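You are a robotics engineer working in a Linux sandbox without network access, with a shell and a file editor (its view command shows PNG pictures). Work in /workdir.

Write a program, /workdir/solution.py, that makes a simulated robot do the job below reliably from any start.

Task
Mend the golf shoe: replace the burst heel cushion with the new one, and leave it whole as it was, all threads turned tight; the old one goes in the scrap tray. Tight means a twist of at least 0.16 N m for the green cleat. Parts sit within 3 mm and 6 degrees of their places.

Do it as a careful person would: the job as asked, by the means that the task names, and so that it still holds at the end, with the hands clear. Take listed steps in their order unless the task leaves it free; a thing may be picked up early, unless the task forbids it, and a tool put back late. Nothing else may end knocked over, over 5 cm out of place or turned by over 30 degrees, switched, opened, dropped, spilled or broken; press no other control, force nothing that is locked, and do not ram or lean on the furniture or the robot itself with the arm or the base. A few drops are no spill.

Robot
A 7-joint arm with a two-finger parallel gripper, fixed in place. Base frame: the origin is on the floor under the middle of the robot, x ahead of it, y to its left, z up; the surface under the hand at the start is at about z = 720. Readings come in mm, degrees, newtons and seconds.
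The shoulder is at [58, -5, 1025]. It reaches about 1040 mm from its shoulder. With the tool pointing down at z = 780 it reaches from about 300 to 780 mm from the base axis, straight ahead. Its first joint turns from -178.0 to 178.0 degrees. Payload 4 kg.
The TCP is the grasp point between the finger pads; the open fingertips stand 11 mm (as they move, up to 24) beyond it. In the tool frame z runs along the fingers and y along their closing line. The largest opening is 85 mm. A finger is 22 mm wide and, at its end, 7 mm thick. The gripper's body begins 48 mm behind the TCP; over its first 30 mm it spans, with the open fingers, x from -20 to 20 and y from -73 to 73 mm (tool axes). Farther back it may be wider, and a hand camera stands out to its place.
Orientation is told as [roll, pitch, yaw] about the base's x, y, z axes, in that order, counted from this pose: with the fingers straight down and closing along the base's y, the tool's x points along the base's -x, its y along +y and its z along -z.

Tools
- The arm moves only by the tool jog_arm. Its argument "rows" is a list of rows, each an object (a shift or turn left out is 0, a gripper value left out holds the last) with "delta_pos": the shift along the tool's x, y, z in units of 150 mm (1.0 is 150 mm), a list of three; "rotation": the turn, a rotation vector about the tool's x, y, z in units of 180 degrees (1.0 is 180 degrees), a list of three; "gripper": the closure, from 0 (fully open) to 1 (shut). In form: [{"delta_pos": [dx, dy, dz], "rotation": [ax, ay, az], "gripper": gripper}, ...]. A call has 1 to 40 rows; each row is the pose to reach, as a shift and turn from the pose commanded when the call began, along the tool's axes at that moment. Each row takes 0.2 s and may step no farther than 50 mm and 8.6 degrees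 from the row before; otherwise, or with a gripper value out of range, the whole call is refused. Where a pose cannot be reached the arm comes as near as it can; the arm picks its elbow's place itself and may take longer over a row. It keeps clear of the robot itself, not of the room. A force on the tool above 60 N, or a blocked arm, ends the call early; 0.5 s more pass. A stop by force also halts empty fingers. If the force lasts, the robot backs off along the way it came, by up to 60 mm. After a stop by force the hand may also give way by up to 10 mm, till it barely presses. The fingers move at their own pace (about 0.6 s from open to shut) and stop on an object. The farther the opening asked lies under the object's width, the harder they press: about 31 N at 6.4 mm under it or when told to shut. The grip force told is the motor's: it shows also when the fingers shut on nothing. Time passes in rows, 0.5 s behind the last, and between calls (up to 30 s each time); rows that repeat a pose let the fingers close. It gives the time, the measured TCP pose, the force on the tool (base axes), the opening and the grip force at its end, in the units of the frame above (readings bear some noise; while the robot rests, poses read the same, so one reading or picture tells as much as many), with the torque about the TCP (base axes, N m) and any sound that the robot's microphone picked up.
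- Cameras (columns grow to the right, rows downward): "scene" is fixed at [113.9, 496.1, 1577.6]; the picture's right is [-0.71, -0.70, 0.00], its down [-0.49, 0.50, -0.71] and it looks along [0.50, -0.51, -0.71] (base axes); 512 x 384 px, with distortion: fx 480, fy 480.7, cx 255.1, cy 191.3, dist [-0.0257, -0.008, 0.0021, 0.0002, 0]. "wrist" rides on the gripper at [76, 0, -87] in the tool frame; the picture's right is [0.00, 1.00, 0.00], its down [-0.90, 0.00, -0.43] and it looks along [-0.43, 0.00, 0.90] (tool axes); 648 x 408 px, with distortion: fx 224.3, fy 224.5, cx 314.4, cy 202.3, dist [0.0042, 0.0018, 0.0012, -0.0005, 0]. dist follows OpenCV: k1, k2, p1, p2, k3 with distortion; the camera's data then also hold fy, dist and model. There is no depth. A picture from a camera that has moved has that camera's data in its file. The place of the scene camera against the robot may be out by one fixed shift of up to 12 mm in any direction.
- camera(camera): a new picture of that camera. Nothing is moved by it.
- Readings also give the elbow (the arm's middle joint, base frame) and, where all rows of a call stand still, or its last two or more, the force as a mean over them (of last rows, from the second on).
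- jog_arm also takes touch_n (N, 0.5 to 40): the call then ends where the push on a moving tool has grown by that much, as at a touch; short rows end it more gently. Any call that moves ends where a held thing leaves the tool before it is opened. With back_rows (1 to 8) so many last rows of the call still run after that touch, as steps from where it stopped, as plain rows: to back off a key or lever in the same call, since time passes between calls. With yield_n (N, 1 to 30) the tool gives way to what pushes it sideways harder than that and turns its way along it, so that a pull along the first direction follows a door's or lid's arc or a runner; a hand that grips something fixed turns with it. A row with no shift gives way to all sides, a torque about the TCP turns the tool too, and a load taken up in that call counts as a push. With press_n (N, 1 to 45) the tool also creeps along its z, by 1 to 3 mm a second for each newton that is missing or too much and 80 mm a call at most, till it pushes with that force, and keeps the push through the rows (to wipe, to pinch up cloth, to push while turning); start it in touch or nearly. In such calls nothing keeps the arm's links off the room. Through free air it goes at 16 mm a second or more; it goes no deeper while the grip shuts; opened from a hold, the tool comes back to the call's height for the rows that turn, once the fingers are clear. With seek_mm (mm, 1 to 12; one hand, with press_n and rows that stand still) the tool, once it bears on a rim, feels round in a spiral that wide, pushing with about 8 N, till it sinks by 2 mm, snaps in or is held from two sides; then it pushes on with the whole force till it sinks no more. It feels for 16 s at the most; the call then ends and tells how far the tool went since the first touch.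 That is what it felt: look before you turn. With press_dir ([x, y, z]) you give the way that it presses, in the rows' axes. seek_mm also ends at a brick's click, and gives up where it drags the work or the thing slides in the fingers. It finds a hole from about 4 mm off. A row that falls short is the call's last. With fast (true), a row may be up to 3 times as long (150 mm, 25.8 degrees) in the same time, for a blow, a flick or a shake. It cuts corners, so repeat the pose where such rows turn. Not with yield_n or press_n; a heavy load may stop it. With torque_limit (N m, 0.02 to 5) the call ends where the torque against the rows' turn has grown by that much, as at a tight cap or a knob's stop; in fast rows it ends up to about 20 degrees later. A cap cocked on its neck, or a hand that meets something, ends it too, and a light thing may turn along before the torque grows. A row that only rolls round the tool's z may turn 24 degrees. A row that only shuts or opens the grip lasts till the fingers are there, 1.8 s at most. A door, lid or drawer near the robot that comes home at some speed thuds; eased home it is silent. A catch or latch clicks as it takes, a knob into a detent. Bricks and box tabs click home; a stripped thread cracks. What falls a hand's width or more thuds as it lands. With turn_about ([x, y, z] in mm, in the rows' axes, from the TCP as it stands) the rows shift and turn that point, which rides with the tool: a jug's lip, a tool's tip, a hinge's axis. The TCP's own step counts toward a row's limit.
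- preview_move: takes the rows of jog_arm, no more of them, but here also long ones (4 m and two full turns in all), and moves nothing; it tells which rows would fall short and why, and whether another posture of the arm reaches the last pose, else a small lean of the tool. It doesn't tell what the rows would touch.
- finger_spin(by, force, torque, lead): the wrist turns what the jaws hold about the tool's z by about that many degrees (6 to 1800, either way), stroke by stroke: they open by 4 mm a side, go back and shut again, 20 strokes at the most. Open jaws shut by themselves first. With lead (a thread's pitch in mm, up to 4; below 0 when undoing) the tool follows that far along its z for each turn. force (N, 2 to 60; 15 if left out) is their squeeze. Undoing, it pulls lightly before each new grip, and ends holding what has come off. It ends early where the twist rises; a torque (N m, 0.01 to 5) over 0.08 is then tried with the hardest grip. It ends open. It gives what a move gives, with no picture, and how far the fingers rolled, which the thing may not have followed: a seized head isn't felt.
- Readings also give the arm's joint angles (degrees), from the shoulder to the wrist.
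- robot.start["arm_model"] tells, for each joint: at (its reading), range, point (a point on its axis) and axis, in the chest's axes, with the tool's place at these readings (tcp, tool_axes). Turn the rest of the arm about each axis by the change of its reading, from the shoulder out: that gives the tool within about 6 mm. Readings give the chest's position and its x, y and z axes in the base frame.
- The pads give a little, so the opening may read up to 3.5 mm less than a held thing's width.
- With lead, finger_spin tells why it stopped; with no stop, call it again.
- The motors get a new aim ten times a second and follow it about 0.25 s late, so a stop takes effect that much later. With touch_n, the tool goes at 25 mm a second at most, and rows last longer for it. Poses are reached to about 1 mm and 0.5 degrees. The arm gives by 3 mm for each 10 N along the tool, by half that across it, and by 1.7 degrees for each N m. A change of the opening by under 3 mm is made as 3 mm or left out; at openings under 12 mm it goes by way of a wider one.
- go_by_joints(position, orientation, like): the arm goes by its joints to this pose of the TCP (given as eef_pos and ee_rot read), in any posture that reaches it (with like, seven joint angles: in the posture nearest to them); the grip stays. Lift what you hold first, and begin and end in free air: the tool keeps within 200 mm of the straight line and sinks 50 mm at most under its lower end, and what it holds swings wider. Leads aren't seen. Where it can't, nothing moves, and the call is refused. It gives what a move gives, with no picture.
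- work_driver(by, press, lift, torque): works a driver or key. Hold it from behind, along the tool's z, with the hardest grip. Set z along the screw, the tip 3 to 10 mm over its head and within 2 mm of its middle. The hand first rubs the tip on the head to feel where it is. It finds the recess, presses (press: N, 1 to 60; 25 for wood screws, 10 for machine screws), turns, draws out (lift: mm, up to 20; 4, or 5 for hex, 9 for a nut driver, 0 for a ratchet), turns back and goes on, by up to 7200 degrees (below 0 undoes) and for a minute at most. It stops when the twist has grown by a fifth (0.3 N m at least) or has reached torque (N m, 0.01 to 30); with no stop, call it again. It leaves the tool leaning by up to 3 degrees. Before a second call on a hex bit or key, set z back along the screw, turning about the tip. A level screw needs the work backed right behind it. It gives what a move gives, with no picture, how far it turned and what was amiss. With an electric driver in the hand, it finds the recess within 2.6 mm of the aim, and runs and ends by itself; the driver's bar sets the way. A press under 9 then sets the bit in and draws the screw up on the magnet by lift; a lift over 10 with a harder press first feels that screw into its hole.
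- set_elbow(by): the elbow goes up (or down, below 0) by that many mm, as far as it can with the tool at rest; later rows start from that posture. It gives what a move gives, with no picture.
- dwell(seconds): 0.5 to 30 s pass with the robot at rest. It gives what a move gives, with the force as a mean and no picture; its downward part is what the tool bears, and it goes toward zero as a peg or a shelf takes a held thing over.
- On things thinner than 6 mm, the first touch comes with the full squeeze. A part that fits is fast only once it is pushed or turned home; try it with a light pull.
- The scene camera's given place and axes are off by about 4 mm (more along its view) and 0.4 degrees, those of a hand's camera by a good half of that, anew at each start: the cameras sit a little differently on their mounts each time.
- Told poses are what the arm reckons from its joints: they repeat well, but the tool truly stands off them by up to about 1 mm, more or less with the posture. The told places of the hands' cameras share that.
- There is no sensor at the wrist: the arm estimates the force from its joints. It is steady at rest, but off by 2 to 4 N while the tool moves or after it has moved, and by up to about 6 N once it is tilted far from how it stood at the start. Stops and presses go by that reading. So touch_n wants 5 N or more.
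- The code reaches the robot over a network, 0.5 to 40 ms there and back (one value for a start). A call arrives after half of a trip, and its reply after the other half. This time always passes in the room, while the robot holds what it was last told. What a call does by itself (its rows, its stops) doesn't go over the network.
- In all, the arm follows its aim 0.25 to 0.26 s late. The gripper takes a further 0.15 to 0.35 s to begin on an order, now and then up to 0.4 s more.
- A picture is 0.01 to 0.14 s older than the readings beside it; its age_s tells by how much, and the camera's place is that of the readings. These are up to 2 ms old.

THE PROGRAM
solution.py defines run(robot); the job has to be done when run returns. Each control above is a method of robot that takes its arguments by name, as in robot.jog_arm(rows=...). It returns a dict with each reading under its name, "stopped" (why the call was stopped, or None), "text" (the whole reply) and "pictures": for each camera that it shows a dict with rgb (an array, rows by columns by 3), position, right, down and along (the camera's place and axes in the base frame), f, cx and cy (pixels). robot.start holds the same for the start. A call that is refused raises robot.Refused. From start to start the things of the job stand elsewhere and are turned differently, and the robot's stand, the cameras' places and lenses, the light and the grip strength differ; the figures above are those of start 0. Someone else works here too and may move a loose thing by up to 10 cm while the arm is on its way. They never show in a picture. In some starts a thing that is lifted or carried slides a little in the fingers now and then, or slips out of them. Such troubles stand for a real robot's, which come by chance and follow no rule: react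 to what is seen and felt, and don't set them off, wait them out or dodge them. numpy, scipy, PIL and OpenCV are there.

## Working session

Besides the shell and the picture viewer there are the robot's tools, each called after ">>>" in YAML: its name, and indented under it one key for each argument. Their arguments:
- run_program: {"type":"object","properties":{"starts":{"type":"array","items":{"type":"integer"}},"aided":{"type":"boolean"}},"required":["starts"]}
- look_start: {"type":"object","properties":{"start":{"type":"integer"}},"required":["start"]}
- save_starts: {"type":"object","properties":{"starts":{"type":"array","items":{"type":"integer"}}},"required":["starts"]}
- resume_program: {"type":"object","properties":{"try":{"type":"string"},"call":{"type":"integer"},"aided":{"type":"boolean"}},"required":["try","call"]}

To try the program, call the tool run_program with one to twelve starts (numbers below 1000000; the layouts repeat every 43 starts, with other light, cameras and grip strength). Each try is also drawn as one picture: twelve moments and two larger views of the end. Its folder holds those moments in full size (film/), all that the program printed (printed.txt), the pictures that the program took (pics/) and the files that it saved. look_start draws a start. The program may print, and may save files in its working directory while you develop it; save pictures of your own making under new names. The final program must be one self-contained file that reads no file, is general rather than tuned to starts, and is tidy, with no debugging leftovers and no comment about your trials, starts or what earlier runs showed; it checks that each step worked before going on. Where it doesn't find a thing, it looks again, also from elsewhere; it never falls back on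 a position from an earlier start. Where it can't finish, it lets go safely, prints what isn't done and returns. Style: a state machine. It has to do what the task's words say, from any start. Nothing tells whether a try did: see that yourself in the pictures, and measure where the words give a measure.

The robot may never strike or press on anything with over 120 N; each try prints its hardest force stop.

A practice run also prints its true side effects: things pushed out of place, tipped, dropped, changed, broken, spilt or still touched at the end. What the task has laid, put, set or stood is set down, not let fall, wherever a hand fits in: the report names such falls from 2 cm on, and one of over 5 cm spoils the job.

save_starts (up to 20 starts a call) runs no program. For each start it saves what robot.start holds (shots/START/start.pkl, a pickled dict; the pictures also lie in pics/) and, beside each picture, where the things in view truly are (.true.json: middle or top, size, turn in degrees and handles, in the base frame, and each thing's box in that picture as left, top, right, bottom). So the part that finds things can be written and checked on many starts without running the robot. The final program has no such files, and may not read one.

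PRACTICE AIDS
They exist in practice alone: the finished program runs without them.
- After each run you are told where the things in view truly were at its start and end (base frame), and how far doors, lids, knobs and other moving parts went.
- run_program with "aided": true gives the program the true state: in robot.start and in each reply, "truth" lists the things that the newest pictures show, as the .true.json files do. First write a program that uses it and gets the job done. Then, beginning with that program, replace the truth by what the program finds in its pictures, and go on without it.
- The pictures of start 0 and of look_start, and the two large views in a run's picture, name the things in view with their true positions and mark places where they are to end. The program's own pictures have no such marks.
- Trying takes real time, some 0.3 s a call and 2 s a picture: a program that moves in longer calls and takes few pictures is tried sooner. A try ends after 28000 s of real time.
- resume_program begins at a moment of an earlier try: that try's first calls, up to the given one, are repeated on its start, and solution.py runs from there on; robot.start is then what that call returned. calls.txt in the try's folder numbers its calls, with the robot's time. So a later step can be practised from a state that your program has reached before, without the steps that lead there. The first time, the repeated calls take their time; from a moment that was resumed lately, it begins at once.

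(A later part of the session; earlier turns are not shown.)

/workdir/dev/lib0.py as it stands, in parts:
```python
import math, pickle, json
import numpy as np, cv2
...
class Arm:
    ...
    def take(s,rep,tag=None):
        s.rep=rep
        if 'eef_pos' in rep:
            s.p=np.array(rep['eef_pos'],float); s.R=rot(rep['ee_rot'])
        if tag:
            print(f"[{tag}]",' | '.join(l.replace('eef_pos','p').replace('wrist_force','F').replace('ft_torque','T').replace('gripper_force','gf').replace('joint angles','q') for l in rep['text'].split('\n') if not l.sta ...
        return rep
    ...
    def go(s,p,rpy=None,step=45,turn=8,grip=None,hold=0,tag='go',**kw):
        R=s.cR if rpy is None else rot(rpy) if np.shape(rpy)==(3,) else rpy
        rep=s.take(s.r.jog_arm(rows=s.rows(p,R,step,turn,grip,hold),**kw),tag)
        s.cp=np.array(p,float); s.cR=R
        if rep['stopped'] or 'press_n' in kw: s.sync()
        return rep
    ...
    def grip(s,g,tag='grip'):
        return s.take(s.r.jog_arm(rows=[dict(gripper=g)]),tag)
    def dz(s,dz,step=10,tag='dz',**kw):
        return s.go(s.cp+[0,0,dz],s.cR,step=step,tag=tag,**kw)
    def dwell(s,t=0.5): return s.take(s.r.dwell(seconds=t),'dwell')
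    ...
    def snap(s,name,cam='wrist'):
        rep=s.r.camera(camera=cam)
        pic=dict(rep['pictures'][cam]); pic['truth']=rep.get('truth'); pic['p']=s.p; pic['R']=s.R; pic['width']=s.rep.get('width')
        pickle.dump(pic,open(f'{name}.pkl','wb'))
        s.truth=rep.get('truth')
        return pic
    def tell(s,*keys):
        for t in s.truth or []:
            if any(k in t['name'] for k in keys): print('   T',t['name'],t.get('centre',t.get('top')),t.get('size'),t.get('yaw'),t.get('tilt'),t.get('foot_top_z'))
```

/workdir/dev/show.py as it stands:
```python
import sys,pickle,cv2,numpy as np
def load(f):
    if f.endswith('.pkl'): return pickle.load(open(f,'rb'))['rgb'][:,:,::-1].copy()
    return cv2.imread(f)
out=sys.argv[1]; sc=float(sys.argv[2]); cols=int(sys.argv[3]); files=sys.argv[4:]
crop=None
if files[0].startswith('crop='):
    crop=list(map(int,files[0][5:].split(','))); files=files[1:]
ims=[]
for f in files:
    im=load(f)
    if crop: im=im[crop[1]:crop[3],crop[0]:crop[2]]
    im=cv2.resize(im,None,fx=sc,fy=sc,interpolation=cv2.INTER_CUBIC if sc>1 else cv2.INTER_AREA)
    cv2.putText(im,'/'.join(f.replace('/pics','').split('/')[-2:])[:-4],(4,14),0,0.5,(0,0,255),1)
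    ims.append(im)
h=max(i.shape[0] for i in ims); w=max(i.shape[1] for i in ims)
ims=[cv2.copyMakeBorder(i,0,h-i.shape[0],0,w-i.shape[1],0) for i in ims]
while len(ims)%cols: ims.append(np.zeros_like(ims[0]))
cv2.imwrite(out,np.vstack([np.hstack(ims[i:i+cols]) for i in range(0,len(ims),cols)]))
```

```bash
cd /workdir; R=$(ls -d runs/* | tail -1); cat $R/printed.txt | grep -v '88[2].0\] \[24' | cut -c1-330; tail -12 $R/calls.txt;  python3 dev/show.py pics/v.png 1.5 2 $R/d2.pkl $R/d3.pkl $R/d4.pkl $R/d6.pkl $R/d8.pkl $R/d9.pkl
```

```text
[spin] clock: 272.8 | p: [632.9, 83.5, 922.1] | ee_rot: [0.0, -0.3, 10.3] | F: [0.7, -1.4, -1.3] | T: [0.31, -0.22, -0.17] | width: 22.8 | gf: 30.9 | q: [-11.5, 48.9, -43.2, 66.6, 32.2, 75.6, 161.4] | fingers rolled: -360.0 | strokes: 3 | stopped: it has come off its thread and is still held STOP:it has come off its thread and i
   T green cleat [520.0, 279.0, 736.0] [24.0, 23.0, 12.0] 90.0 0 [730.0, 742.0]
   T green cleat [633.0, 83.0, 900.0] [24.0, 23.0, 12.0] 10.0 1 [894.0, 907.0]
[dz] clock: 274.0 | p: [632.7, 84.1, 957.2] | ee_rot: [0.1, -0.3, 10.3] | F: [1.4, -0.8, -0.5] | T: [0.17, -0.21, -0.12] | width: 22.8 | gf: 31.3 | q: [-11.1, 47.2, -43.9, 62.9, 31.0, 80.5, 162.7] 
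[go] clock: 278.7 | p: [632.6, 83.6, 960.0] | ee_rot: [-0.3, 0.0, -149.9] | F: [0.5, -1.1, -0.3] | T: [0.19, -0.17, -0.09] | width: 22.8 | gf: 30.8 | q: [4.6, 41.0, -7.2, 62.8, 4.6, 76.5, 19.0] 
[go] clock: 282.4 | p: [632.5, 84.4, 960.3] | ee_rot: [0.0, 0.0, 90.3] | F: [-0.7, 0.2, -0.7] | T: [0.06, -0.21, 0.06] | width: 22.8 | gf: 30.2 | q: [18.2, 41.1, 20.6, 63.8, -13.8, 77.3, -89.0] 
[go] clock: 283.7 | p: [519.6, 220.2, 960.7] | ee_rot: [-0.1, 0.0, 90.2] | F: [0.4, -0.6, -0.9] | T: [0.09, -0.36, -0.02] | width: 22.8 | gf: 30.5 | q: [37.9, 31.6, 20.5, 81.1, -11.2, 69.3, -106.0] 
[go] clock: 285.2 | p: [519.6, 220.3, 775.1] | ee_rot: [0.0, -0.1, 90.2] | F: [-0.4, -0.3, 0.1] | T: [0.06, -0.39, -0.06] | width: 22.8 | gf: 30.3 | q: [35.4, 46.1, 16.3, 93.2, -17.3, 43.1, -101.0] 
[dz] clock: 287.5 | p: [519.9, 220.5, 758.4] | ee_rot: [0.0, 0.0, 90.2] | F: [0.2, -0.8, 0.2] | T: [0.22, -0.19, 0.04] | width: 22.8 | gf: 30.9 | q: [35.2, 47.9, 15.8, 93.4, -18.0, 41.2, -100.4] | stopped in row 9: the force on the tool changed by as much as was asked; the commanded pose now lies on the row's line, as far along 
[grip] clock: 288.6 | p: [519.9, 220.5, 758.4] | ee_rot: [0.0, 0.0, 90.2] | F: [0.4, -0.8, -0.4] | mean force: [0.37, -0.74, -0.26] | T: [0.22, -0.21, 0.03] | width: 40.0 | gf: 0.1 | q: [35.2, 47.9, 15.8, 93.5, -18.0, 41.2, -100.4] 
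[dz] clock: 289.9 | p: [519.3, 220.0, 798.6] | ee_rot: [0.0, -0.1, 90.2] | F: [1.5, -0.8, -0.4] | T: [0.13, 0.05, -0.14] | width: 40.0 | gf: 0.0 | q: [36.1, 43.8, 17.3, 92.6, -16.7, 46.1, -101.4] 
[go] clock: 291.3 | p: [519.6, 219.2, 960.2] | ee_rot: [-0.3, -0.1, 90.2] | F: [-0.3, -1.0, 0.5] | T: [0.12, -0.25, -0.12] | width: 85.2 | gf: 0.1 | q: [38.3, 31.5, 21.3, 81.5, -11.7, 68.9, -105.5] 
[go] clock: 292.7 | p: [632.5, 144.7, 949.3] | ee_rot: [0.2, -0.1, 90.1] | F: [0.8, -0.9, -0.2] | T: [0.14, 0.1, -0.06] | width: 85.2 | gf: 0.1 | q: [23.7, 43.4, 20.9, 61.5, -14.7, 77.6, -94.8] 
[go] clock: 293.4 | p: [632.3, 115.9, 929.3] | ee_rot: [0.2, -0.2, 90.1] | F: [0.2, 0.4, -0.4] | T: [-0.06, -0.07, -0.13] | width: 85.2 | gf: 0.1 | q: [21.2, 43.3, 20.7, 65.5, -14.8, 73.7, -91.5] 
[go] clock: 294.1 | p: [632.8, 107.2, 914.0] | ee_rot: [0.2, -0.1, 90.1] | F: [0.1, -1.6, -1.3] | T: [0.26, -0.13, 0.15] | width: 85.2 | gf: 0.1 | q: [20.6, 43.9, 20.6, 67.3, -15.0, 71.4, -90.4] 
[grip] clock: 295.2 | p: [632.7, 107.1, 914.5] | ee_rot: [0.2, -0.1, 90.1] | F: [0.0, -1.0, -0.7] | mean force: [0.15, -1.26, -0.86] | T: [0.15, -0.2, 0.07] | width: 72.4 | gf: 0.1 | q: [20.6, 43.9, 20.6, 67.3, -15.0, 71.4, -90.4] 
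[go] clock: 296.9 | p: [633.2, 107.6, 884.2] | ee_rot: [0.2, -0.1, 90.1] | F: [0.2, -1.3, 0.4] | T: [0.25, -0.11, 0.04] | width: 72.4 | gf: 0.1 | q: [20.5, 45.7, 20.2, 69.8, -15.6, 67.4, -89.9] 
[grip] clock: 298.6 | p: [633.3, 107.5, 884.9] | ee_rot: [0.2, -0.1, 90.1] | F: [-0.3, -1.3, -0.3] | mean force: [-0.1, -1.31, 0.05] | T: [0.21, -0.13, -0.04] | width: 57.2 | gf: 30.6 | q: [20.5, 45.6, 20.2, 69.8, -15.6, 67.4, -89.9] 
   T orange heel wedge [634.0, 116.0, 869.0] [93.0, 58.0, 14.0] -90.0 0 [861.0, 876.0]
   T grey shank plate [634.0, 94.0, 882.0] [136.0, 58.0, 12.0] -90.0 0 [875.0, 888.0]
   T black heel tread [634.0, 116.0, 883.0] [93.0, 58.0, 8.0] -90.0 0 [878.0, 887.0]
[dz] clock: 300.1 | p: [633.0, 107.2, 889.4] | ee_rot: [0.2, -0.1, 90.1] | F: [-0.8, -1.8, -2.4] | T: [0.4, -0.16, -0.15] | width: 57.2 | gf: 30.9 | q: [20.6, 45.3, 20.3, 69.5, -15.5, 68.0, -89.9] 
   T orange heel wedge [633.0, 116.0, 873.0] [93.0, 58.0, 14.0] -90.0 0 [866.0, 880.0]
   T grey shank plate [633.0, 94.0, 886.0] [136.0, 58.0, 12.0] -90.0 0 [880.0, 892.0]
   T black heel tread [633.0, 115.0, 887.0] [93.0, 58.0, 8.0] -90.0 0 [883.0, 891.0]
[dz] clock: 302.6 | p: [633.1, 107.6, 930.1] | ee_rot: [0.1, -0.1, 90.1] | F: [-1.3, -0.8, -2.7] | T: [0.22, -0.52, -0.26] | width: 57.2 | gf: 0.2 | q: [20.6, 43.1, 20.8, 65.8, -14.8, 73.6, -90.7] 
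   T new cushion [642.0, -120.0, 738.0] [36.0, 34.0, 16.0] -132.0 0 [730.0, 747.0]
   T orange heel wedge [634.0, 116.0, 886.0] [93.0, 58.0, 14.0] -91.0 6 [873.0, 899.0]
   T grey shank plate [633.0, 95.0, 901.0] [136.0, 58.0, 12.0] -91.0 6 [888.0, 915.0]
   T black heel tread [634.0, 117.0, 900.0] [93.0, 58.0, 8.0] -91.0 6 [891.0, 910.0]
83 293.4 s camera
84 294.1 s jog_arm
85 295.2 s jog_arm
86 296.9 s jog_arm
87 296.9 s camera
88 298.6 s jog_arm
89 298.6 s camera
90 300.1 s jog_arm
91 300.1 s camera
92 302.6 s jog_arm
93 302.6 s camera
94 302.6 s camera
```

View /workdir/pics/v.png

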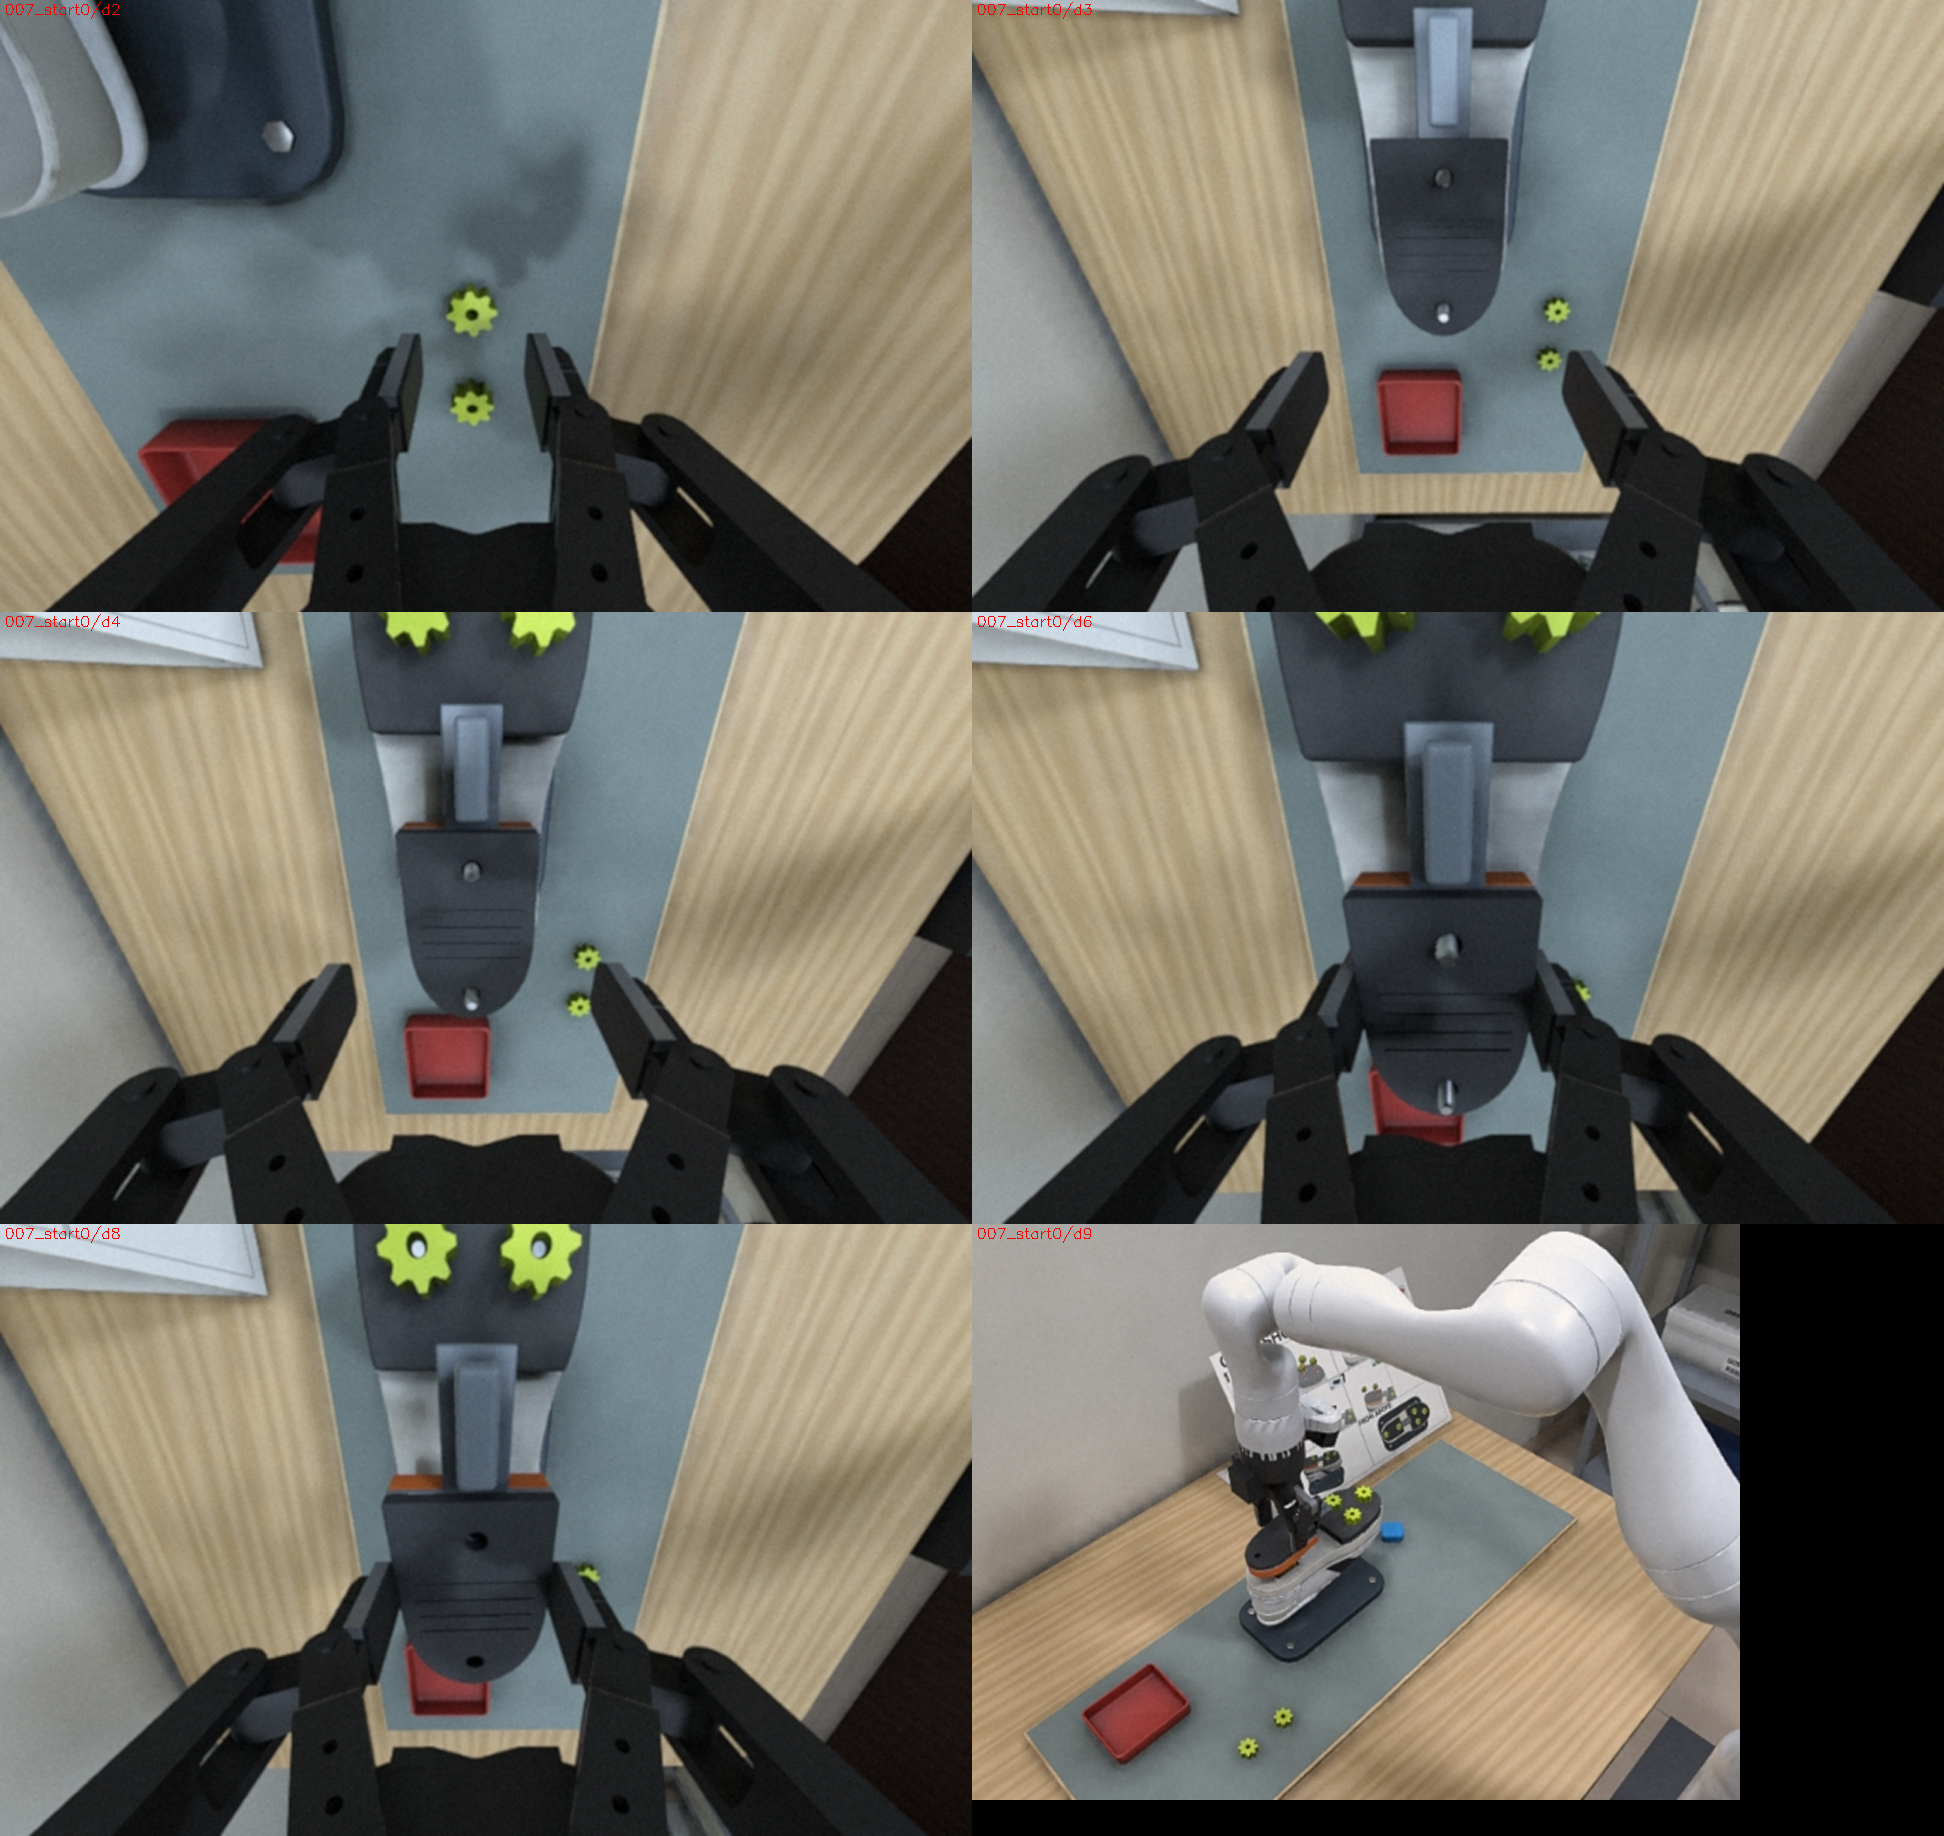

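```bash
cd /workdir; sed -i 's/print(f"\[{tag}\]",/print(f"[{tag} {time.time()-T0:.0f}]",/; s/^import math, pickle, json/import math, pickle, json, time\nT0=time.time()/' dev/lib0.py; sed -i "s/if not l.startswith(('chest','elbow','joints allow'))), 'STOP:'+str(rep\['stopped'\]) if rep\['stopped'\] else '')/if not l.startswith(('chest','elbow','joints allow'))))/" dev/lib0.py; cat > dev/e1.py <<'E'
def run(robot):
    a=Arm(robot)
    a.go([633.6,108,915],[0,0,90]); a.grip(1-72/85)
    a.go([633.6,108,885],step=6,touch_n=6)
    a.grip(1.0)
    for i in range(12):
        a.dz(4,step=4); 
        if a.rep['gripper_force']<10: break
    a.snap('e0'); a.tell('wedge','plate','tread','burst')
    if a.rep['gripper_force']<10:
        for i in range(4): a.dwell(0.5)
        a.snap('e1'); a.tell('wedge','plate','tread','burst')
        a.grip(1-72/85)
        a.dwell(2)
        a.snap('e2'); a.tell('wedge','plate','tread','burst')
        z=[t for t in a.truth if 'wedge' in t['name']][0]['centre'][2]
        a.go([633.6,108,z+17],step=6,touch_n=6)
        a.grip(1.0)
        a.go([633.6,108,935],step=4)
        a.snap('e3'); a.tell('wedge','plate','tread','burst')
    a.dz(20)
    a.go([505,120,955],step=20); a.snap('e4'); a.snap('e4s','scene'); a.tell('wedge','plate','tread','burst')
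    a.go([505,120,770],step=25); a.dz(-25,step=3,touch_n=5); a.grip(1-72/85); a.snap('e5'); a.tell('wedge','plate','tread','burst')
    a.dz(40); a.snap('e6'); a.go([505,120,960],grip=0)
    a.go([633,146,950]); a.snap('e7'); a.go([633,116,925]); a.snap('e8'); a.tell('wedge','plate','tread','burst')
    a.go([633,116,930],[0,0,180]); a.snap('e9')
    a.go([633,116,930],[0,0,90])
E
cat dev/lib0.py dev/e1.py > solution.py
```

```text
(no output)
```

>>> resume_program:
  try: "runs/007_start0"
  call: 82
  aided: true

```text
start 0: the program ran to its end; ended at 326 s after 35 calls; force stops 0; side effects: none; picture: runs/008_start0/film.png
truly, at the start (base frame, mm): new cushion middle [642.0, -120.0, 738.0], turned -132.0 degrees; orange heel wedge middle [634.0, 116.0, 868.0], turned -90.0 degrees; grey shank plate middle [634.0, 94.0, 881.0], turned -90.0 degrees; black heel tread middle [634.0, 116.0, 882.0], turned -90.0 degrees; green cleat middle [612.0, 0.0, 882.0], turned -90.0 degrees; green cleat middle [650.0, 0.0, 882.0], turned -90.0 degrees; green cleat middle [631.0, -42.0, 882.0], turned -90.0 degrees; green cleat middle [633.0, 146.0, 892.0], turned -90.0 degrees; green cleat middle [633.0, 84.0, 892.0], turned -90.0 degrees; scrap tray top [658.0, 350.0, 734.0], turned -90.0 degrees
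truly, at the end (base frame, mm): new cushion middle [642.0, -120.0, 738.0], turned -132.0 degrees; orange heel wedge middle [506.0, 124.0, 737.0], turned -92.0 degrees; grey shank plate middle [506.0, 103.0, 750.0], turned -92.0 degrees; black heel tread middle [506.0, 124.0, 751.0], turned -92.0 degrees; green cleat middle [612.0, 0.0, 882.0], turned -90.0 degrees; green cleat middle [650.0, 0.0, 882.0], turned -90.0 degrees; green cleat middle [631.0, -42.0, 882.0], turned -90.0 degrees; green cleat middle [520.0, 279.0, 736.0], turned 90.0 degrees; green cleat middle [520.0, 221.0, 736.0], turned 90.0 degrees; burst heel cushion middle [633.0, 115.0, 864.0], turned -90.0 degrees; scrap tray top [658.0, 350.0, 734.0], turned -90.0 degrees; golf shoe middle [633.0, 51.0, 813.0], turned -90.0 degrees; golf shoe board middle [598.0, 50.0, 725.0], turned -90.0 degrees; scrap tray middle [658.0, 350.0, 742.0], turned -90.0 degrees; leaflet middle [871.0, -225.0, 853.0], turned -91.0 degrees
03.8, -18.3, 36.2, -88.7]
[dz 344] clock: 313.9 | p: [505.6, 118.7, 758.1] | ee_rot: [-0.1, 0.2, 90.0] | F: [0.2, -1.3, 0.8] | T: [0.21, -0.09, -0.01] | width: 56.8 | gf: 30.2 | q: [25.4, 43.9, 15.8, 104.0, -18.9, 34.6, -88.2] | stopped in row 6: the force on the tool changed by as much as was asked; the commanded pose now lies on the row's line, as far along as the tool got
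[grip 346] clock: 315.0 | p: [505.6, 118.7, 758.1] | ee_rot: [-0.1, 0.2, 90.0] | F: [0.3, -0.8, 0.6] | mean force: [0.18, -0.9, 0.73] | T: [0.19, -0.07, -0.02] | width: 72.0 | gf: 0.1 | q: [25.4, 43.9, 15.8, 104.0, -18.9, 34.7, -88.2]
   T orange heel wedge [506.0, 124.0, 737.0] [93.0, 58.0, 14.0] -92.0 0 [730.0, 744.0]
   T grey shank plate [506.0, 103.0, 750.0] [136.0, 58.0, 12.0] -92.0 0 [744.0, 756.0]
   T black heel tread [506.0, 124.0, 751.0] [93.0, 58.0, 8.0] -92.0 0 [747.0, 755.0]
   T burst heel cushion [633.0, 115.0, 864.0] [36.0, 34.0, 16.0] -90.0 0 [856.0, 872.0]
[dz 348] clock: 316.5 | p: [505.6, 119.2, 798.5] | ee_rot: [-0.2, 0.2, 90.0] | F: [0.8, -0.2, -1.9] | T: [0.08, -0.05, -0.27] | width: 72.0 | gf: 0.2 | q: [26.8, 39.4, 17.9, 102.9, -17.1, 40.2, -89.6]
[go 351] clock: 317.8 | p: [504.0, 120.1, 960.2] | ee_rot: [-0.3, 0.2, 90.0] | F: [-0.6, 0.3, -1.0] | T: [0.05, -0.21, -0.2] | width: 85.2 | gf: 0.1 | q: [30.8, 25.4, 23.0, 91.9, -10.4, 64.6, -95.3]
[go 351] clock: 318.9 | p: [633.0, 146.3, 950.3] | ee_rot: [0.1, 0.3, 90.0] | F: [0.2, -1.0, -0.6] | T: [-0.03, -0.24, -0.17] | width: 85.2 | gf: 0.0 | q: [24.3, 43.6, 21.7, 61.2, -14.8, 77.8, -95.0]
[go 353] clock: 319.8 | p: [632.9, 116.6, 924.8] | ee_rot: [-0.1, 0.2, 90.0] | F: [0.6, -0.8, -1.5] | T: [0.2, -0.05, 0.04] | width: 85.2 | gf: 0.1 | q: [22.0, 43.5, 21.5, 66.2, -15.1, 72.8, -91.5]
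   T orange heel wedge [506.0, 124.0, 737.0] [93.0, 58.0, 14.0] -92.0 0 [730.0, 744.0]
   T grey shank plate [506.0, 103.0, 750.0] [136.0, 58.0, 12.0] -92.0 0 [744.0, 756.0]
   T black heel tread [506.0, 124.0, 751.0] [93.0, 58.0, 8.0] -92.0 0 [747.0, 755.0]
   T burst heel cushion [633.0, 115.0, 864.0] [36.0, 34.0, 16.0] -90.0 0 [856.0, 872.0]
[go 357] clock: 322.7 | p: [632.3, 116.3, 930.0] | ee_rot: [0.0, 0.0, 180.0] | F: [0.9, -1.1, -0.6] | T: [0.14, 0.05, -0.14] | width: 85.2 | gf: 0.0 | q: [11.4, 42.6, 0.1, 65.0, 0.0, 72.4, -11.4]
[go 360] clock: 325.6 | p: [632.7, 116.1, 929.8] | ee_rot: [0.0, 0.1, 89.7] | F: [-0.2, -0.4, -0.1] | T: [0.19, -0.2, -0.17] | width: 85.2 | gf: 0.0 | q: [21.7, 43.3, 21.4, 65.6, -15.1, 73.7, -91.8]
```

```bash
cd /workdir; R=$(ls -d runs/* | tail -1); cat $R/printed.txt | sed 's/| q: [^]]*]//; s/| mean force: [^]]*]//' | cut -c1-260; tail -3 $R/calls.txt;  python3 dev/show.py pics/v.png 1.5 2 $R/e0.pkl $R/e4.pkl $R/e6.pkl $R/e7.pkl $R/e8.pkl $R/e9.pkl
```

```text
[go 296] clock: 294.1 | p: [633.9, 107.4, 916.1] | ee_rot: [-0.1, 0.2, 90.0] | F: [0.0, -2.2, -1.2] | T: [0.36, -0.17, 0.04] | width: 85.2 | gf: 0.2 
[grip 297] clock: 295.2 | p: [633.9, 107.8, 916.0] | ee_rot: [-0.1, 0.3, 90.0] | F: [0.3, -1.2, -0.6]  | T: [0.28, -0.11, -0.02] | width: 72.4 | gf: 0.0 
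[go 298] clock: 296.9 | p: [633.5, 107.3, 885.6] | ee_rot: [0.0, 0.3, 90.0] | F: [0.2, -1.2, 0.3] | T: [0.23, -0.08, 0.02] | width: 72.4 | gf: 0.1 
[grip 302] clock: 298.5 | p: [633.4, 107.3, 885.7] | ee_rot: [-0.1, 0.3, 90.0] | F: [-0.5, -1.7, -0.1]  | T: [0.27, -0.17, -0.02] | width: 57.2 | gf: 30.4 
[dz 304] clock: 299.2 | p: [633.7, 107.1, 889.4] | ee_rot: [-0.1, 0.3, 90.0] | F: [-0.7, -0.7, -1.6] | T: [-0.04, -0.32, -0.1] | width: 57.2 | gf: 30.7 
[dz 305] clock: 299.9 | p: [633.5, 107.0, 893.4] | ee_rot: [-0.2, 0.3, 90.0] | F: [-1.1, -1.0, -2.0] | T: [0.12, -0.3, -0.26] | width: 57.2 | gf: 30.7 
[dz 307] clock: 300.6 | p: [633.8, 107.1, 897.8] | ee_rot: [-0.2, 0.3, 90.0] | F: [-0.8, -1.6, -1.7] | T: [0.21, -0.37, -0.36] | width: 57.2 | gf: 30.4 
[dz 309] clock: 301.4 | p: [633.9, 107.1, 901.4] | ee_rot: [-0.2, 0.3, 90.0] | F: [-0.4, -1.6, -2.1] | T: [0.28, -0.24, -0.21] | width: 57.2 | gf: 30.8 
[dz 310] clock: 302.1 | p: [633.9, 107.0, 905.5] | ee_rot: [-0.2, 0.3, 90.0] | F: [-0.1, -1.2, -3.2] | T: [0.33, -0.3, -0.14] | width: 57.2 | gf: 30.5 
[dz 312] clock: 302.8 | p: [633.5, 106.9, 909.2] | ee_rot: [-0.1, 0.3, 90.0] | F: [0.5, -0.8, -3.8] | T: [0.25, -0.25, -0.24] | width: 57.2 | gf: 30.7 
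[dz 314] clock: 303.5 | p: [633.6, 107.0, 913.3] | ee_rot: [-0.1, 0.3, 90.0] | F: [-0.3, -0.9, -2.3] | T: [0.24, -0.35, -0.14] | width: 57.2 | gf: 30.1 
[dz 315] clock: 304.3 | p: [633.7, 107.2, 917.3] | ee_rot: [-0.1, 0.3, 90.0] | F: [0.1, -0.6, -1.3] | T: [0.25, -0.16, -0.28] | width: 57.2 | gf: 30.6 
[dz 317] clock: 305.0 | p: [634.1, 106.9, 921.5] | ee_rot: [-0.1, 0.3, 90.0] | F: [0.5, -0.2, -1.9] | T: [0.08, -0.23, -0.36] | width: 57.2 | gf: 30.5 
[dz 318] clock: 305.7 | p: [633.7, 107.3, 925.9] | ee_rot: [-0.1, 0.3, 90.0] | F: [-0.4, 0.2, -2.3] | T: [0.15, -0.34, -0.29] | width: 57.2 | gf: 30.6 
[dz 320] clock: 306.4 | p: [633.6, 107.0, 929.6] | ee_rot: [-0.2, 0.3, 90.0] | F: [0.5, 0.3, -2.4] | T: [0.1, -0.18, -0.19] | width: 57.2 | gf: 30.0 
[dz 321] clock: 307.1 | p: [633.7, 106.9, 933.6] | ee_rot: [-0.2, 0.3, 90.0] | F: [0.6, -0.3, -2.3] | T: [0.24, -0.14, -0.19] | width: 57.2 | gf: 30.3 
   T orange heel wedge [634.0, 115.0, 917.0] [93.0, 58.0, 14.0] -90.0 0 [910.0, 924.0]
   T grey shank plate [634.0, 94.0, 930.0] [136.0, 58.0, 12.0] -90.0 0 [924.0, 936.0]
   T black heel tread [634.0, 115.0, 931.0] [93.0, 58.0, 8.0] -90.0 0 [927.0, 935.0]
[dz 325] clock: 308.1 | p: [633.9, 107.0, 953.9] | ee_rot: [-0.2, 0.3, 90.0] | F: [-0.4, -0.8, -2.7] | T: [0.18, -0.43, -0.24] | width: 57.2 | gf: 30.1 
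[go 331] clock: 310.0 | p: [505.0, 119.7, 955.3] | ee_rot: [-0.2, 0.3, 90.0] | F: [0.4, -1.6, -1.5] | T: [0.38, -0.19, -0.22] | width: 56.8 | gf: 30.2 
   T orange heel wedge [506.0, 125.0, 935.0] [93.0, 58.0, 14.0] -92.0 0 [927.0, 942.0]
   T grey shank plate [505.0, 104.0, 948.0] [136.0, 58.0, 12.0] -92.0 0 [941.0, 954.0]
   T black heel tread [506.0, 125.0, 949.0] [93.0, 58.0, 8.0] -92.0 0 [944.0, 953.0]
   T burst heel cushion [633.0, 115.0, 864.0] [36.0, 34.0, 16.0] -90.0 0 [856.0, 872.0]
[go 339] clock: 312.1 | p: [505.4, 118.9, 769.8] | ee_rot: [-0.1, 0.3, 90.0] | F: [-0.4, -0.9, -1.7] | T: [0.16, -0.34, 0.07] | width: 56.8 | gf: 29.6 
[dz 344] clock: 313.9 | p: [505.6, 118.7, 758.1] | ee_rot: [-0.1, 0.2, 90.0] | F: [0.2, -1.3, 0.8] | T: [0.21, -0.09, -0.01] | width: 56.8 | gf: 30.2  | stopped in row 6: the force on the tool changed by as much as was asked; the commanded pose now lies on the
[grip 346] clock: 315.0 | p: [505.6, 118.7, 758.1] | ee_rot: [-0.1, 0.2, 90.0] | F: [0.3, -0.8, 0.6]  | T: [0.19, -0.07, -0.02] | width: 72.0 | gf: 0.1 
   T orange heel wedge [506.0, 124.0, 737.0] [93.0, 58.0, 14.0] -92.0 0 [730.0, 744.0]
   T grey shank plate [506.0, 103.0, 750.0] [136.0, 58.0, 12.0] -92.0 0 [744.0, 756.0]
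   T black heel tread [506.0, 124.0, 751.0] [93.0, 58.0, 8.0] -92.0 0 [747.0, 755.0]
   T burst heel cushion [633.0, 115.0, 864.0] [36.0, 34.0, 16.0] -90.0 0 [856.0, 872.0]
[dz 348] clock: 316.5 | p: [505.6, 119.2, 798.5] | ee_rot: [-0.2, 0.2, 90.0] | F: [0.8, -0.2, -1.9] | T: [0.08, -0.05, -0.27] | width: 72.0 | gf: 0.2 
[go 351] clock: 317.8 | p: [504.0, 120.1, 960.2] | ee_rot: [-0.3, 0.2, 90.0] | F: [-0.6, 0.3, -1.0] | T: [0.05, -0.21, -0.2] | width: 85.2 | gf: 0.1 
[go 351] clock: 318.9 | p: [633.0, 146.3, 950.3] | ee_rot: [0.1, 0.3, 90.0] | F: [0.2, -1.0, -0.6] | T: [-0.03, -0.24, -0.17] | width: 85.2 | gf: 0.0 
[go 353] clock: 319.8 | p: [632.9, 116.6, 924.8] | ee_rot: [-0.1, 0.2, 90.0] | F: [0.6, -0.8, -1.5] | T: [0.2, -0.05, 0.04] | width: 85.2 | gf: 0.1 
   T orange heel wedge [506.0, 124.0, 737.0] [93.0, 58.0, 14.0] -92.0 0 [730.0, 744.0]
   T grey shank plate [506.0, 103.0, 750.0] [136.0, 58.0, 12.0] -92.0 0 [744.0, 756.0]
   T black heel tread [506.0, 124.0, 751.0] [93.0, 58.0, 8.0] -92.0 0 [747.0, 755.0]
   T burst heel cushion [633.0, 115.0, 864.0] [36.0, 34.0, 16.0] -90.0 0 [856.0, 872.0]
[go 357] clock: 322.7 | p: [632.3, 116.3, 930.0] | ee_rot: [0.0, 0.0, 180.0] | F: [0.9, -1.1, -0.6] | T: [0.14, 0.05, -0.14] | width: 85.2 | gf: 0.0 
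[go 360] clock: 325.6 | p: [632.7, 116.1, 929.8] | ee_rot: [0.0, 0.1, 89.7] | F: [-0.2, -0.4, -0.1] | T: [0.19, -0.2, -0.17] | width: 85.2 | gf: 0.0 
115 322.7 s jog_arm
116 322.7 s camera
117 325.6 s jog_arm
```

View /workdir/pics/v.png

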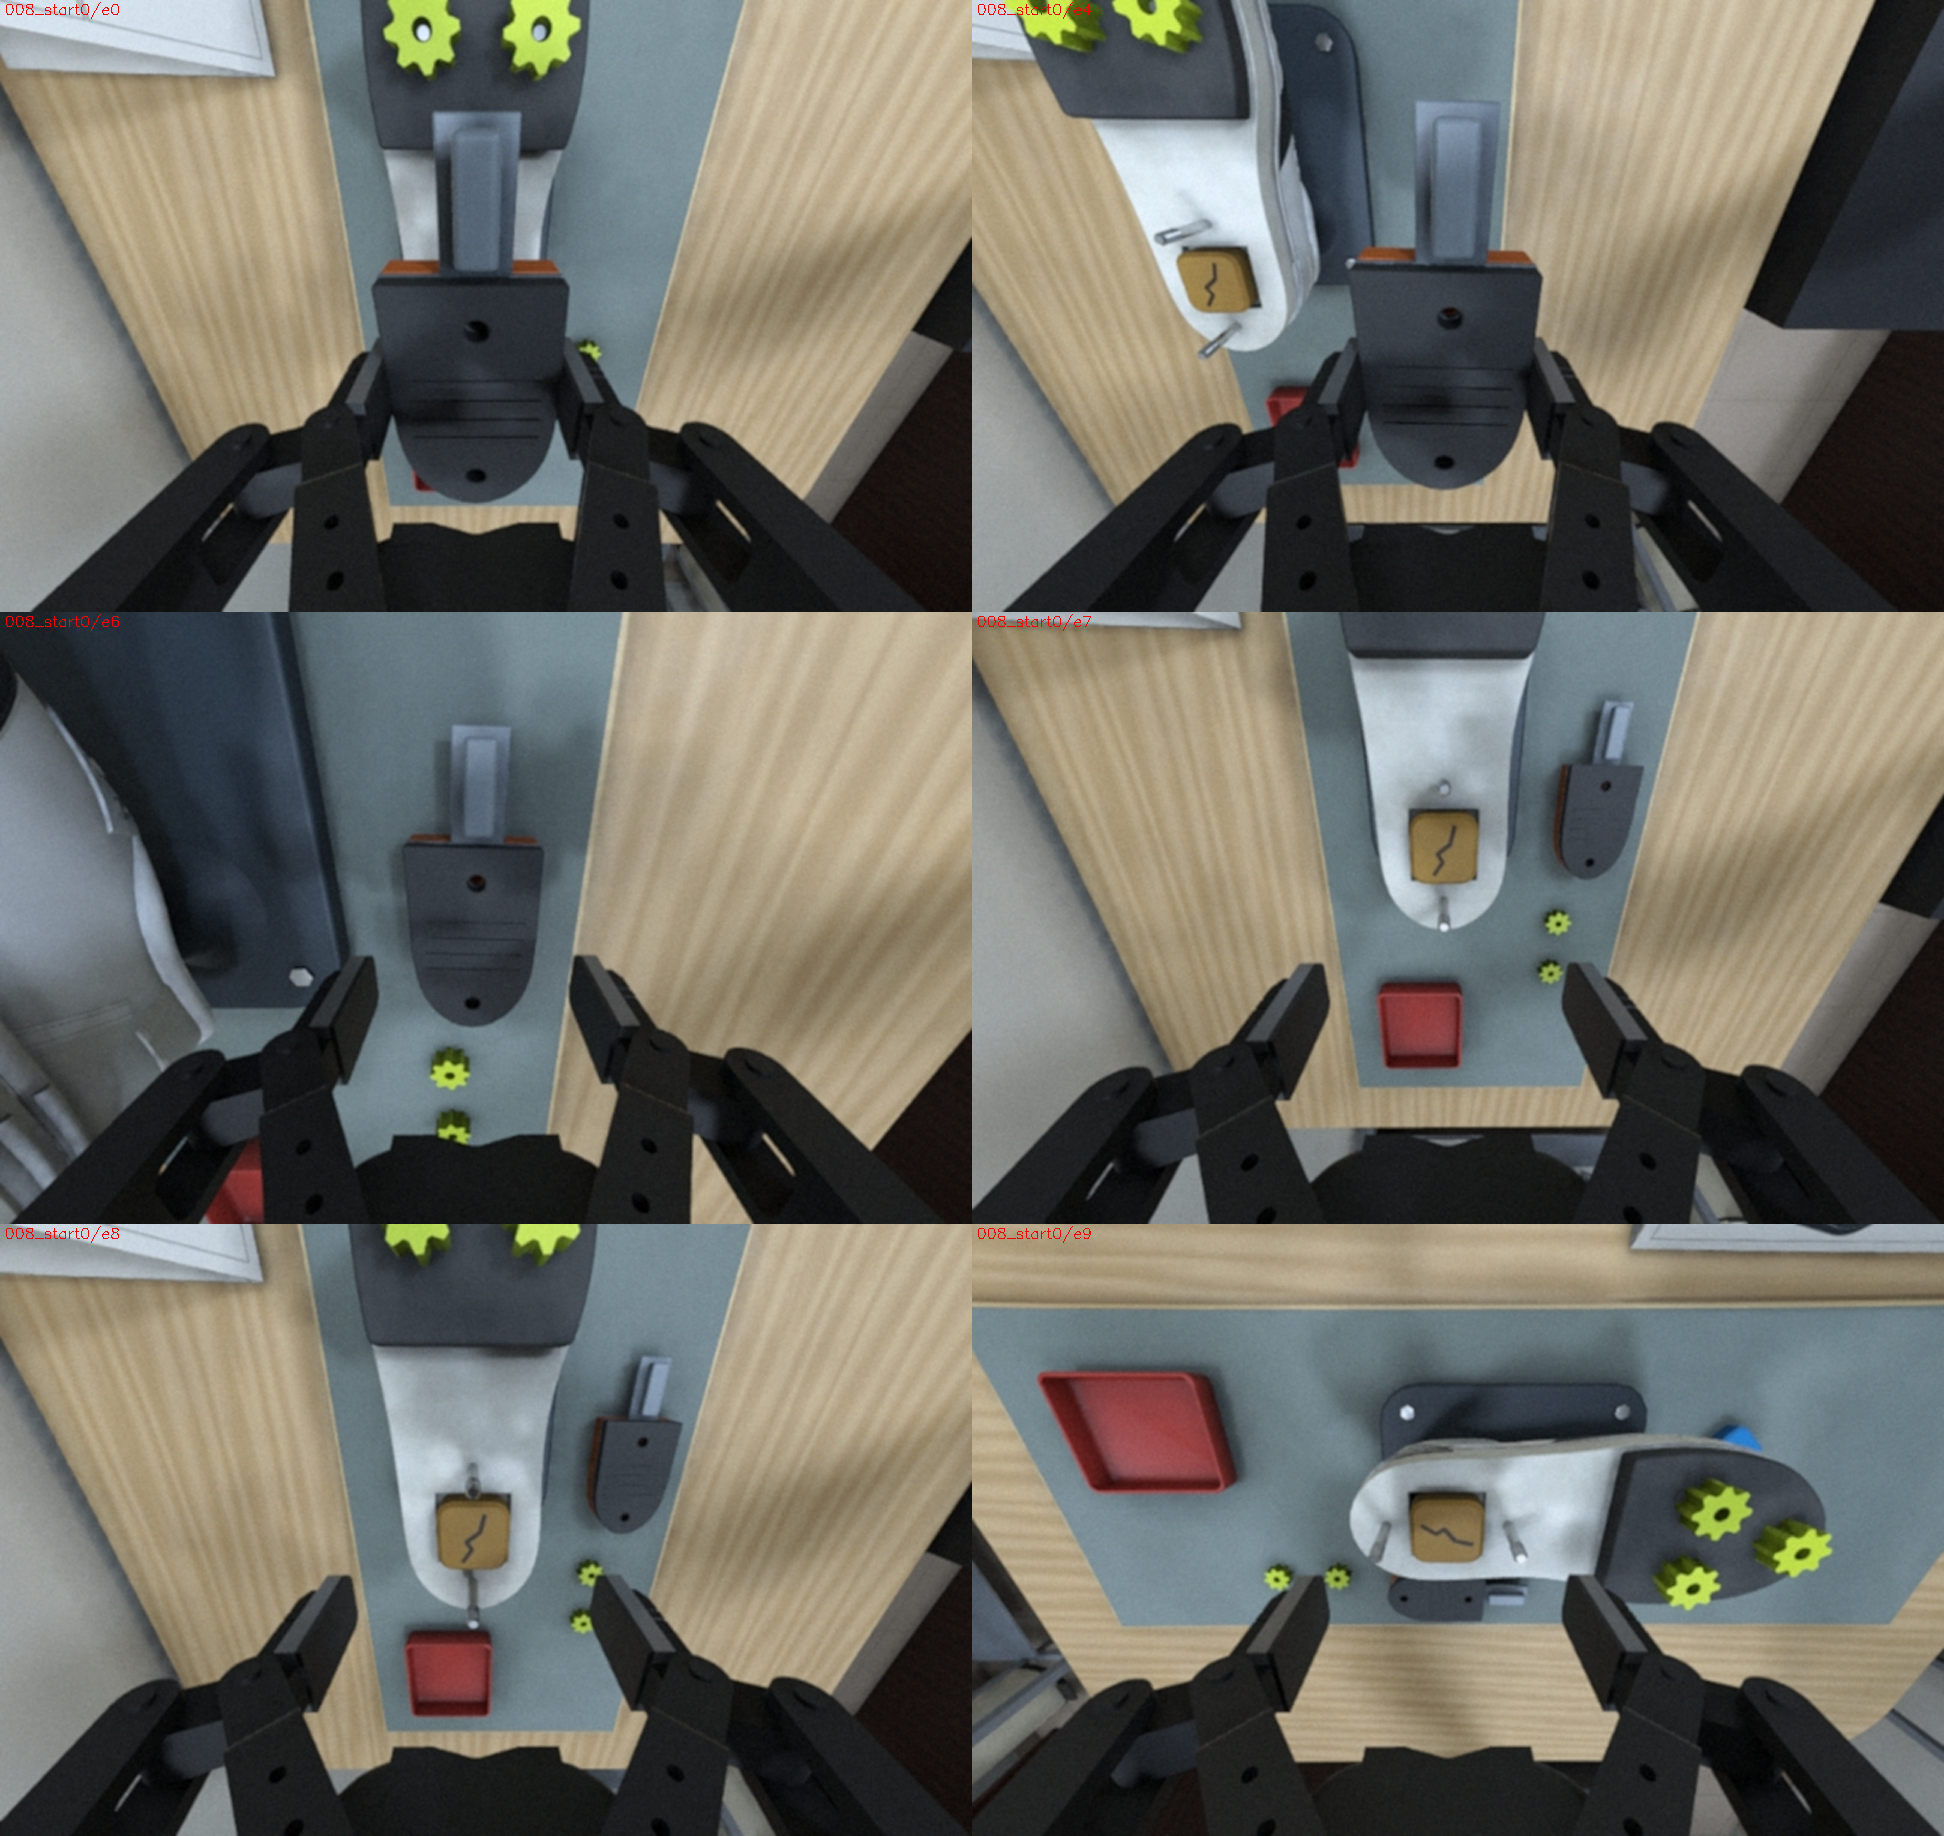

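```bash
cd /workdir; cat >> dev/lib0.py <<'E'
    def T(s,key,near=None):
        c=[t for t in s.truth if key in t['name'] and 'centre' in t]
        if not c: return None
        if near is not None: c.sort(key=lambda t:np.linalg.norm(np.array(t['centre'])-near))
        return c[0]
E
cat > dev/e1.py <<'E'
def run(robot):
    a=Arm(robot)
    a.go([632.8,115,915],[0,0,90],grip=1-50/85); a.snap('f0')
    a.go([632.8,115,886.5],step=6); a.grip(1.0); a.snap('f1'); a.tell('cush')
    a.dz(12,step=2); a.dz(45,step=15); a.snap('f2'); a.tell('cush')
    a.go([650,340,940]); a.snap('f3'); a.go([650,340,785],step=30); a.dz(-30,step=3,touch_n=5); a.grip(1-48/85); a.snap('f4'); a.tell('cush')
    a.dz(50,step=25); a.snap('f5'); a.go([600,300,980]); a.go([600,-150,980],[0,0,138]); a.snap('f6'); a.tell('cush')
    t=a.T('new'); x,y,z=t['centre']; yaw=t['yaw']%180+180
    a.go([x,y,960],[0,0,yaw]); a.go([x,y,800]); a.snap('f7'); a.tell('cush')
    a.go([x,y,760.5],step=10); a.grip(1.0); a.snap('f8'); a.dz(200,step=30); a.snap('f9'); a.tell('new')
    a.go([632.8,115,960],[0,0,90]); a.go([632.8,115,900],step=20); a.snap('g0'); a.tell('new')
    for dx,dy in [(0,0),(1.5,0),(-1.5,0),(0,1.5),(0,-1.5),(2.5,0),(0,2.5),(0,0)]:
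        print('offset',dx,dy)
        a.go([632.8+dx,115+dy,895],tag=None); a.dz(-12,step=2,touch_n=8); a.snap('tmp'); a.tell('new')
        if a.rep['gripper_force']<10: break
        last=a.p.copy(); a.go([a.cp[0],a.cp[1],895],step=4,tag=None)
    a.go([632.8,115,895],tag=None); a.dz(-12,step=2,touch_n=8); a.grip(1-50/85); a.dz(35); a.snap('g1'); a.tell('new')
    a.go([632.8,115,960]); a.go([506,123,960],grip=1-72/85); a.go([506,123,800],[0,0,88]); a.snap('g2'); a.tell('wedge','plate','tread')
    a.go([505.5,123,755],step=10); a.grip(1.0); a.snap('g3'); a.dz(190,step=30); a.snap('g4'); a.tell('wedge','plate','tread')
    a.go([633.3,115,945],[0,0,90]); a.go([633.3,115,925],step=10); a.snap('g5'); a.tell('wedge','plate','tread')
    for k,(dx,dy) in enumerate([(0,0),(1,0),(-1,0),(0,1),(0,-1),(2,0),(-2,0),(0,2),(0,-2),(0,3),(0,-3)]):
        print('offset',dx,dy)
        a.go([633.3+dx,115+dy,923],tag=None); a.dz(-14,step=2,touch_n=6); a.snap(f'h{k}'); a.tell('wedge')
        if a.rep['gripper_force']<10: break
        a.go([a.cp[0],a.cp[1],923],step=4,tag=None)
E
cat dev/lib0.py dev/e1.py > solution.py
cat > dev/pr.sh <<'E'
#!/bin/bash
cat $1/printed.txt | sed 's/| q: [^]]*]//; s/| mean force: [^]]*]//; s/| T: [^]]*]//; s/the force on the tool changed by as much as was asked.*/TOUCH/; s/ee_rot: //; s/clock: //' | cut -c1-${2:-230}
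E
chmod +x dev/pr.sh
```

```text
(no output)
```

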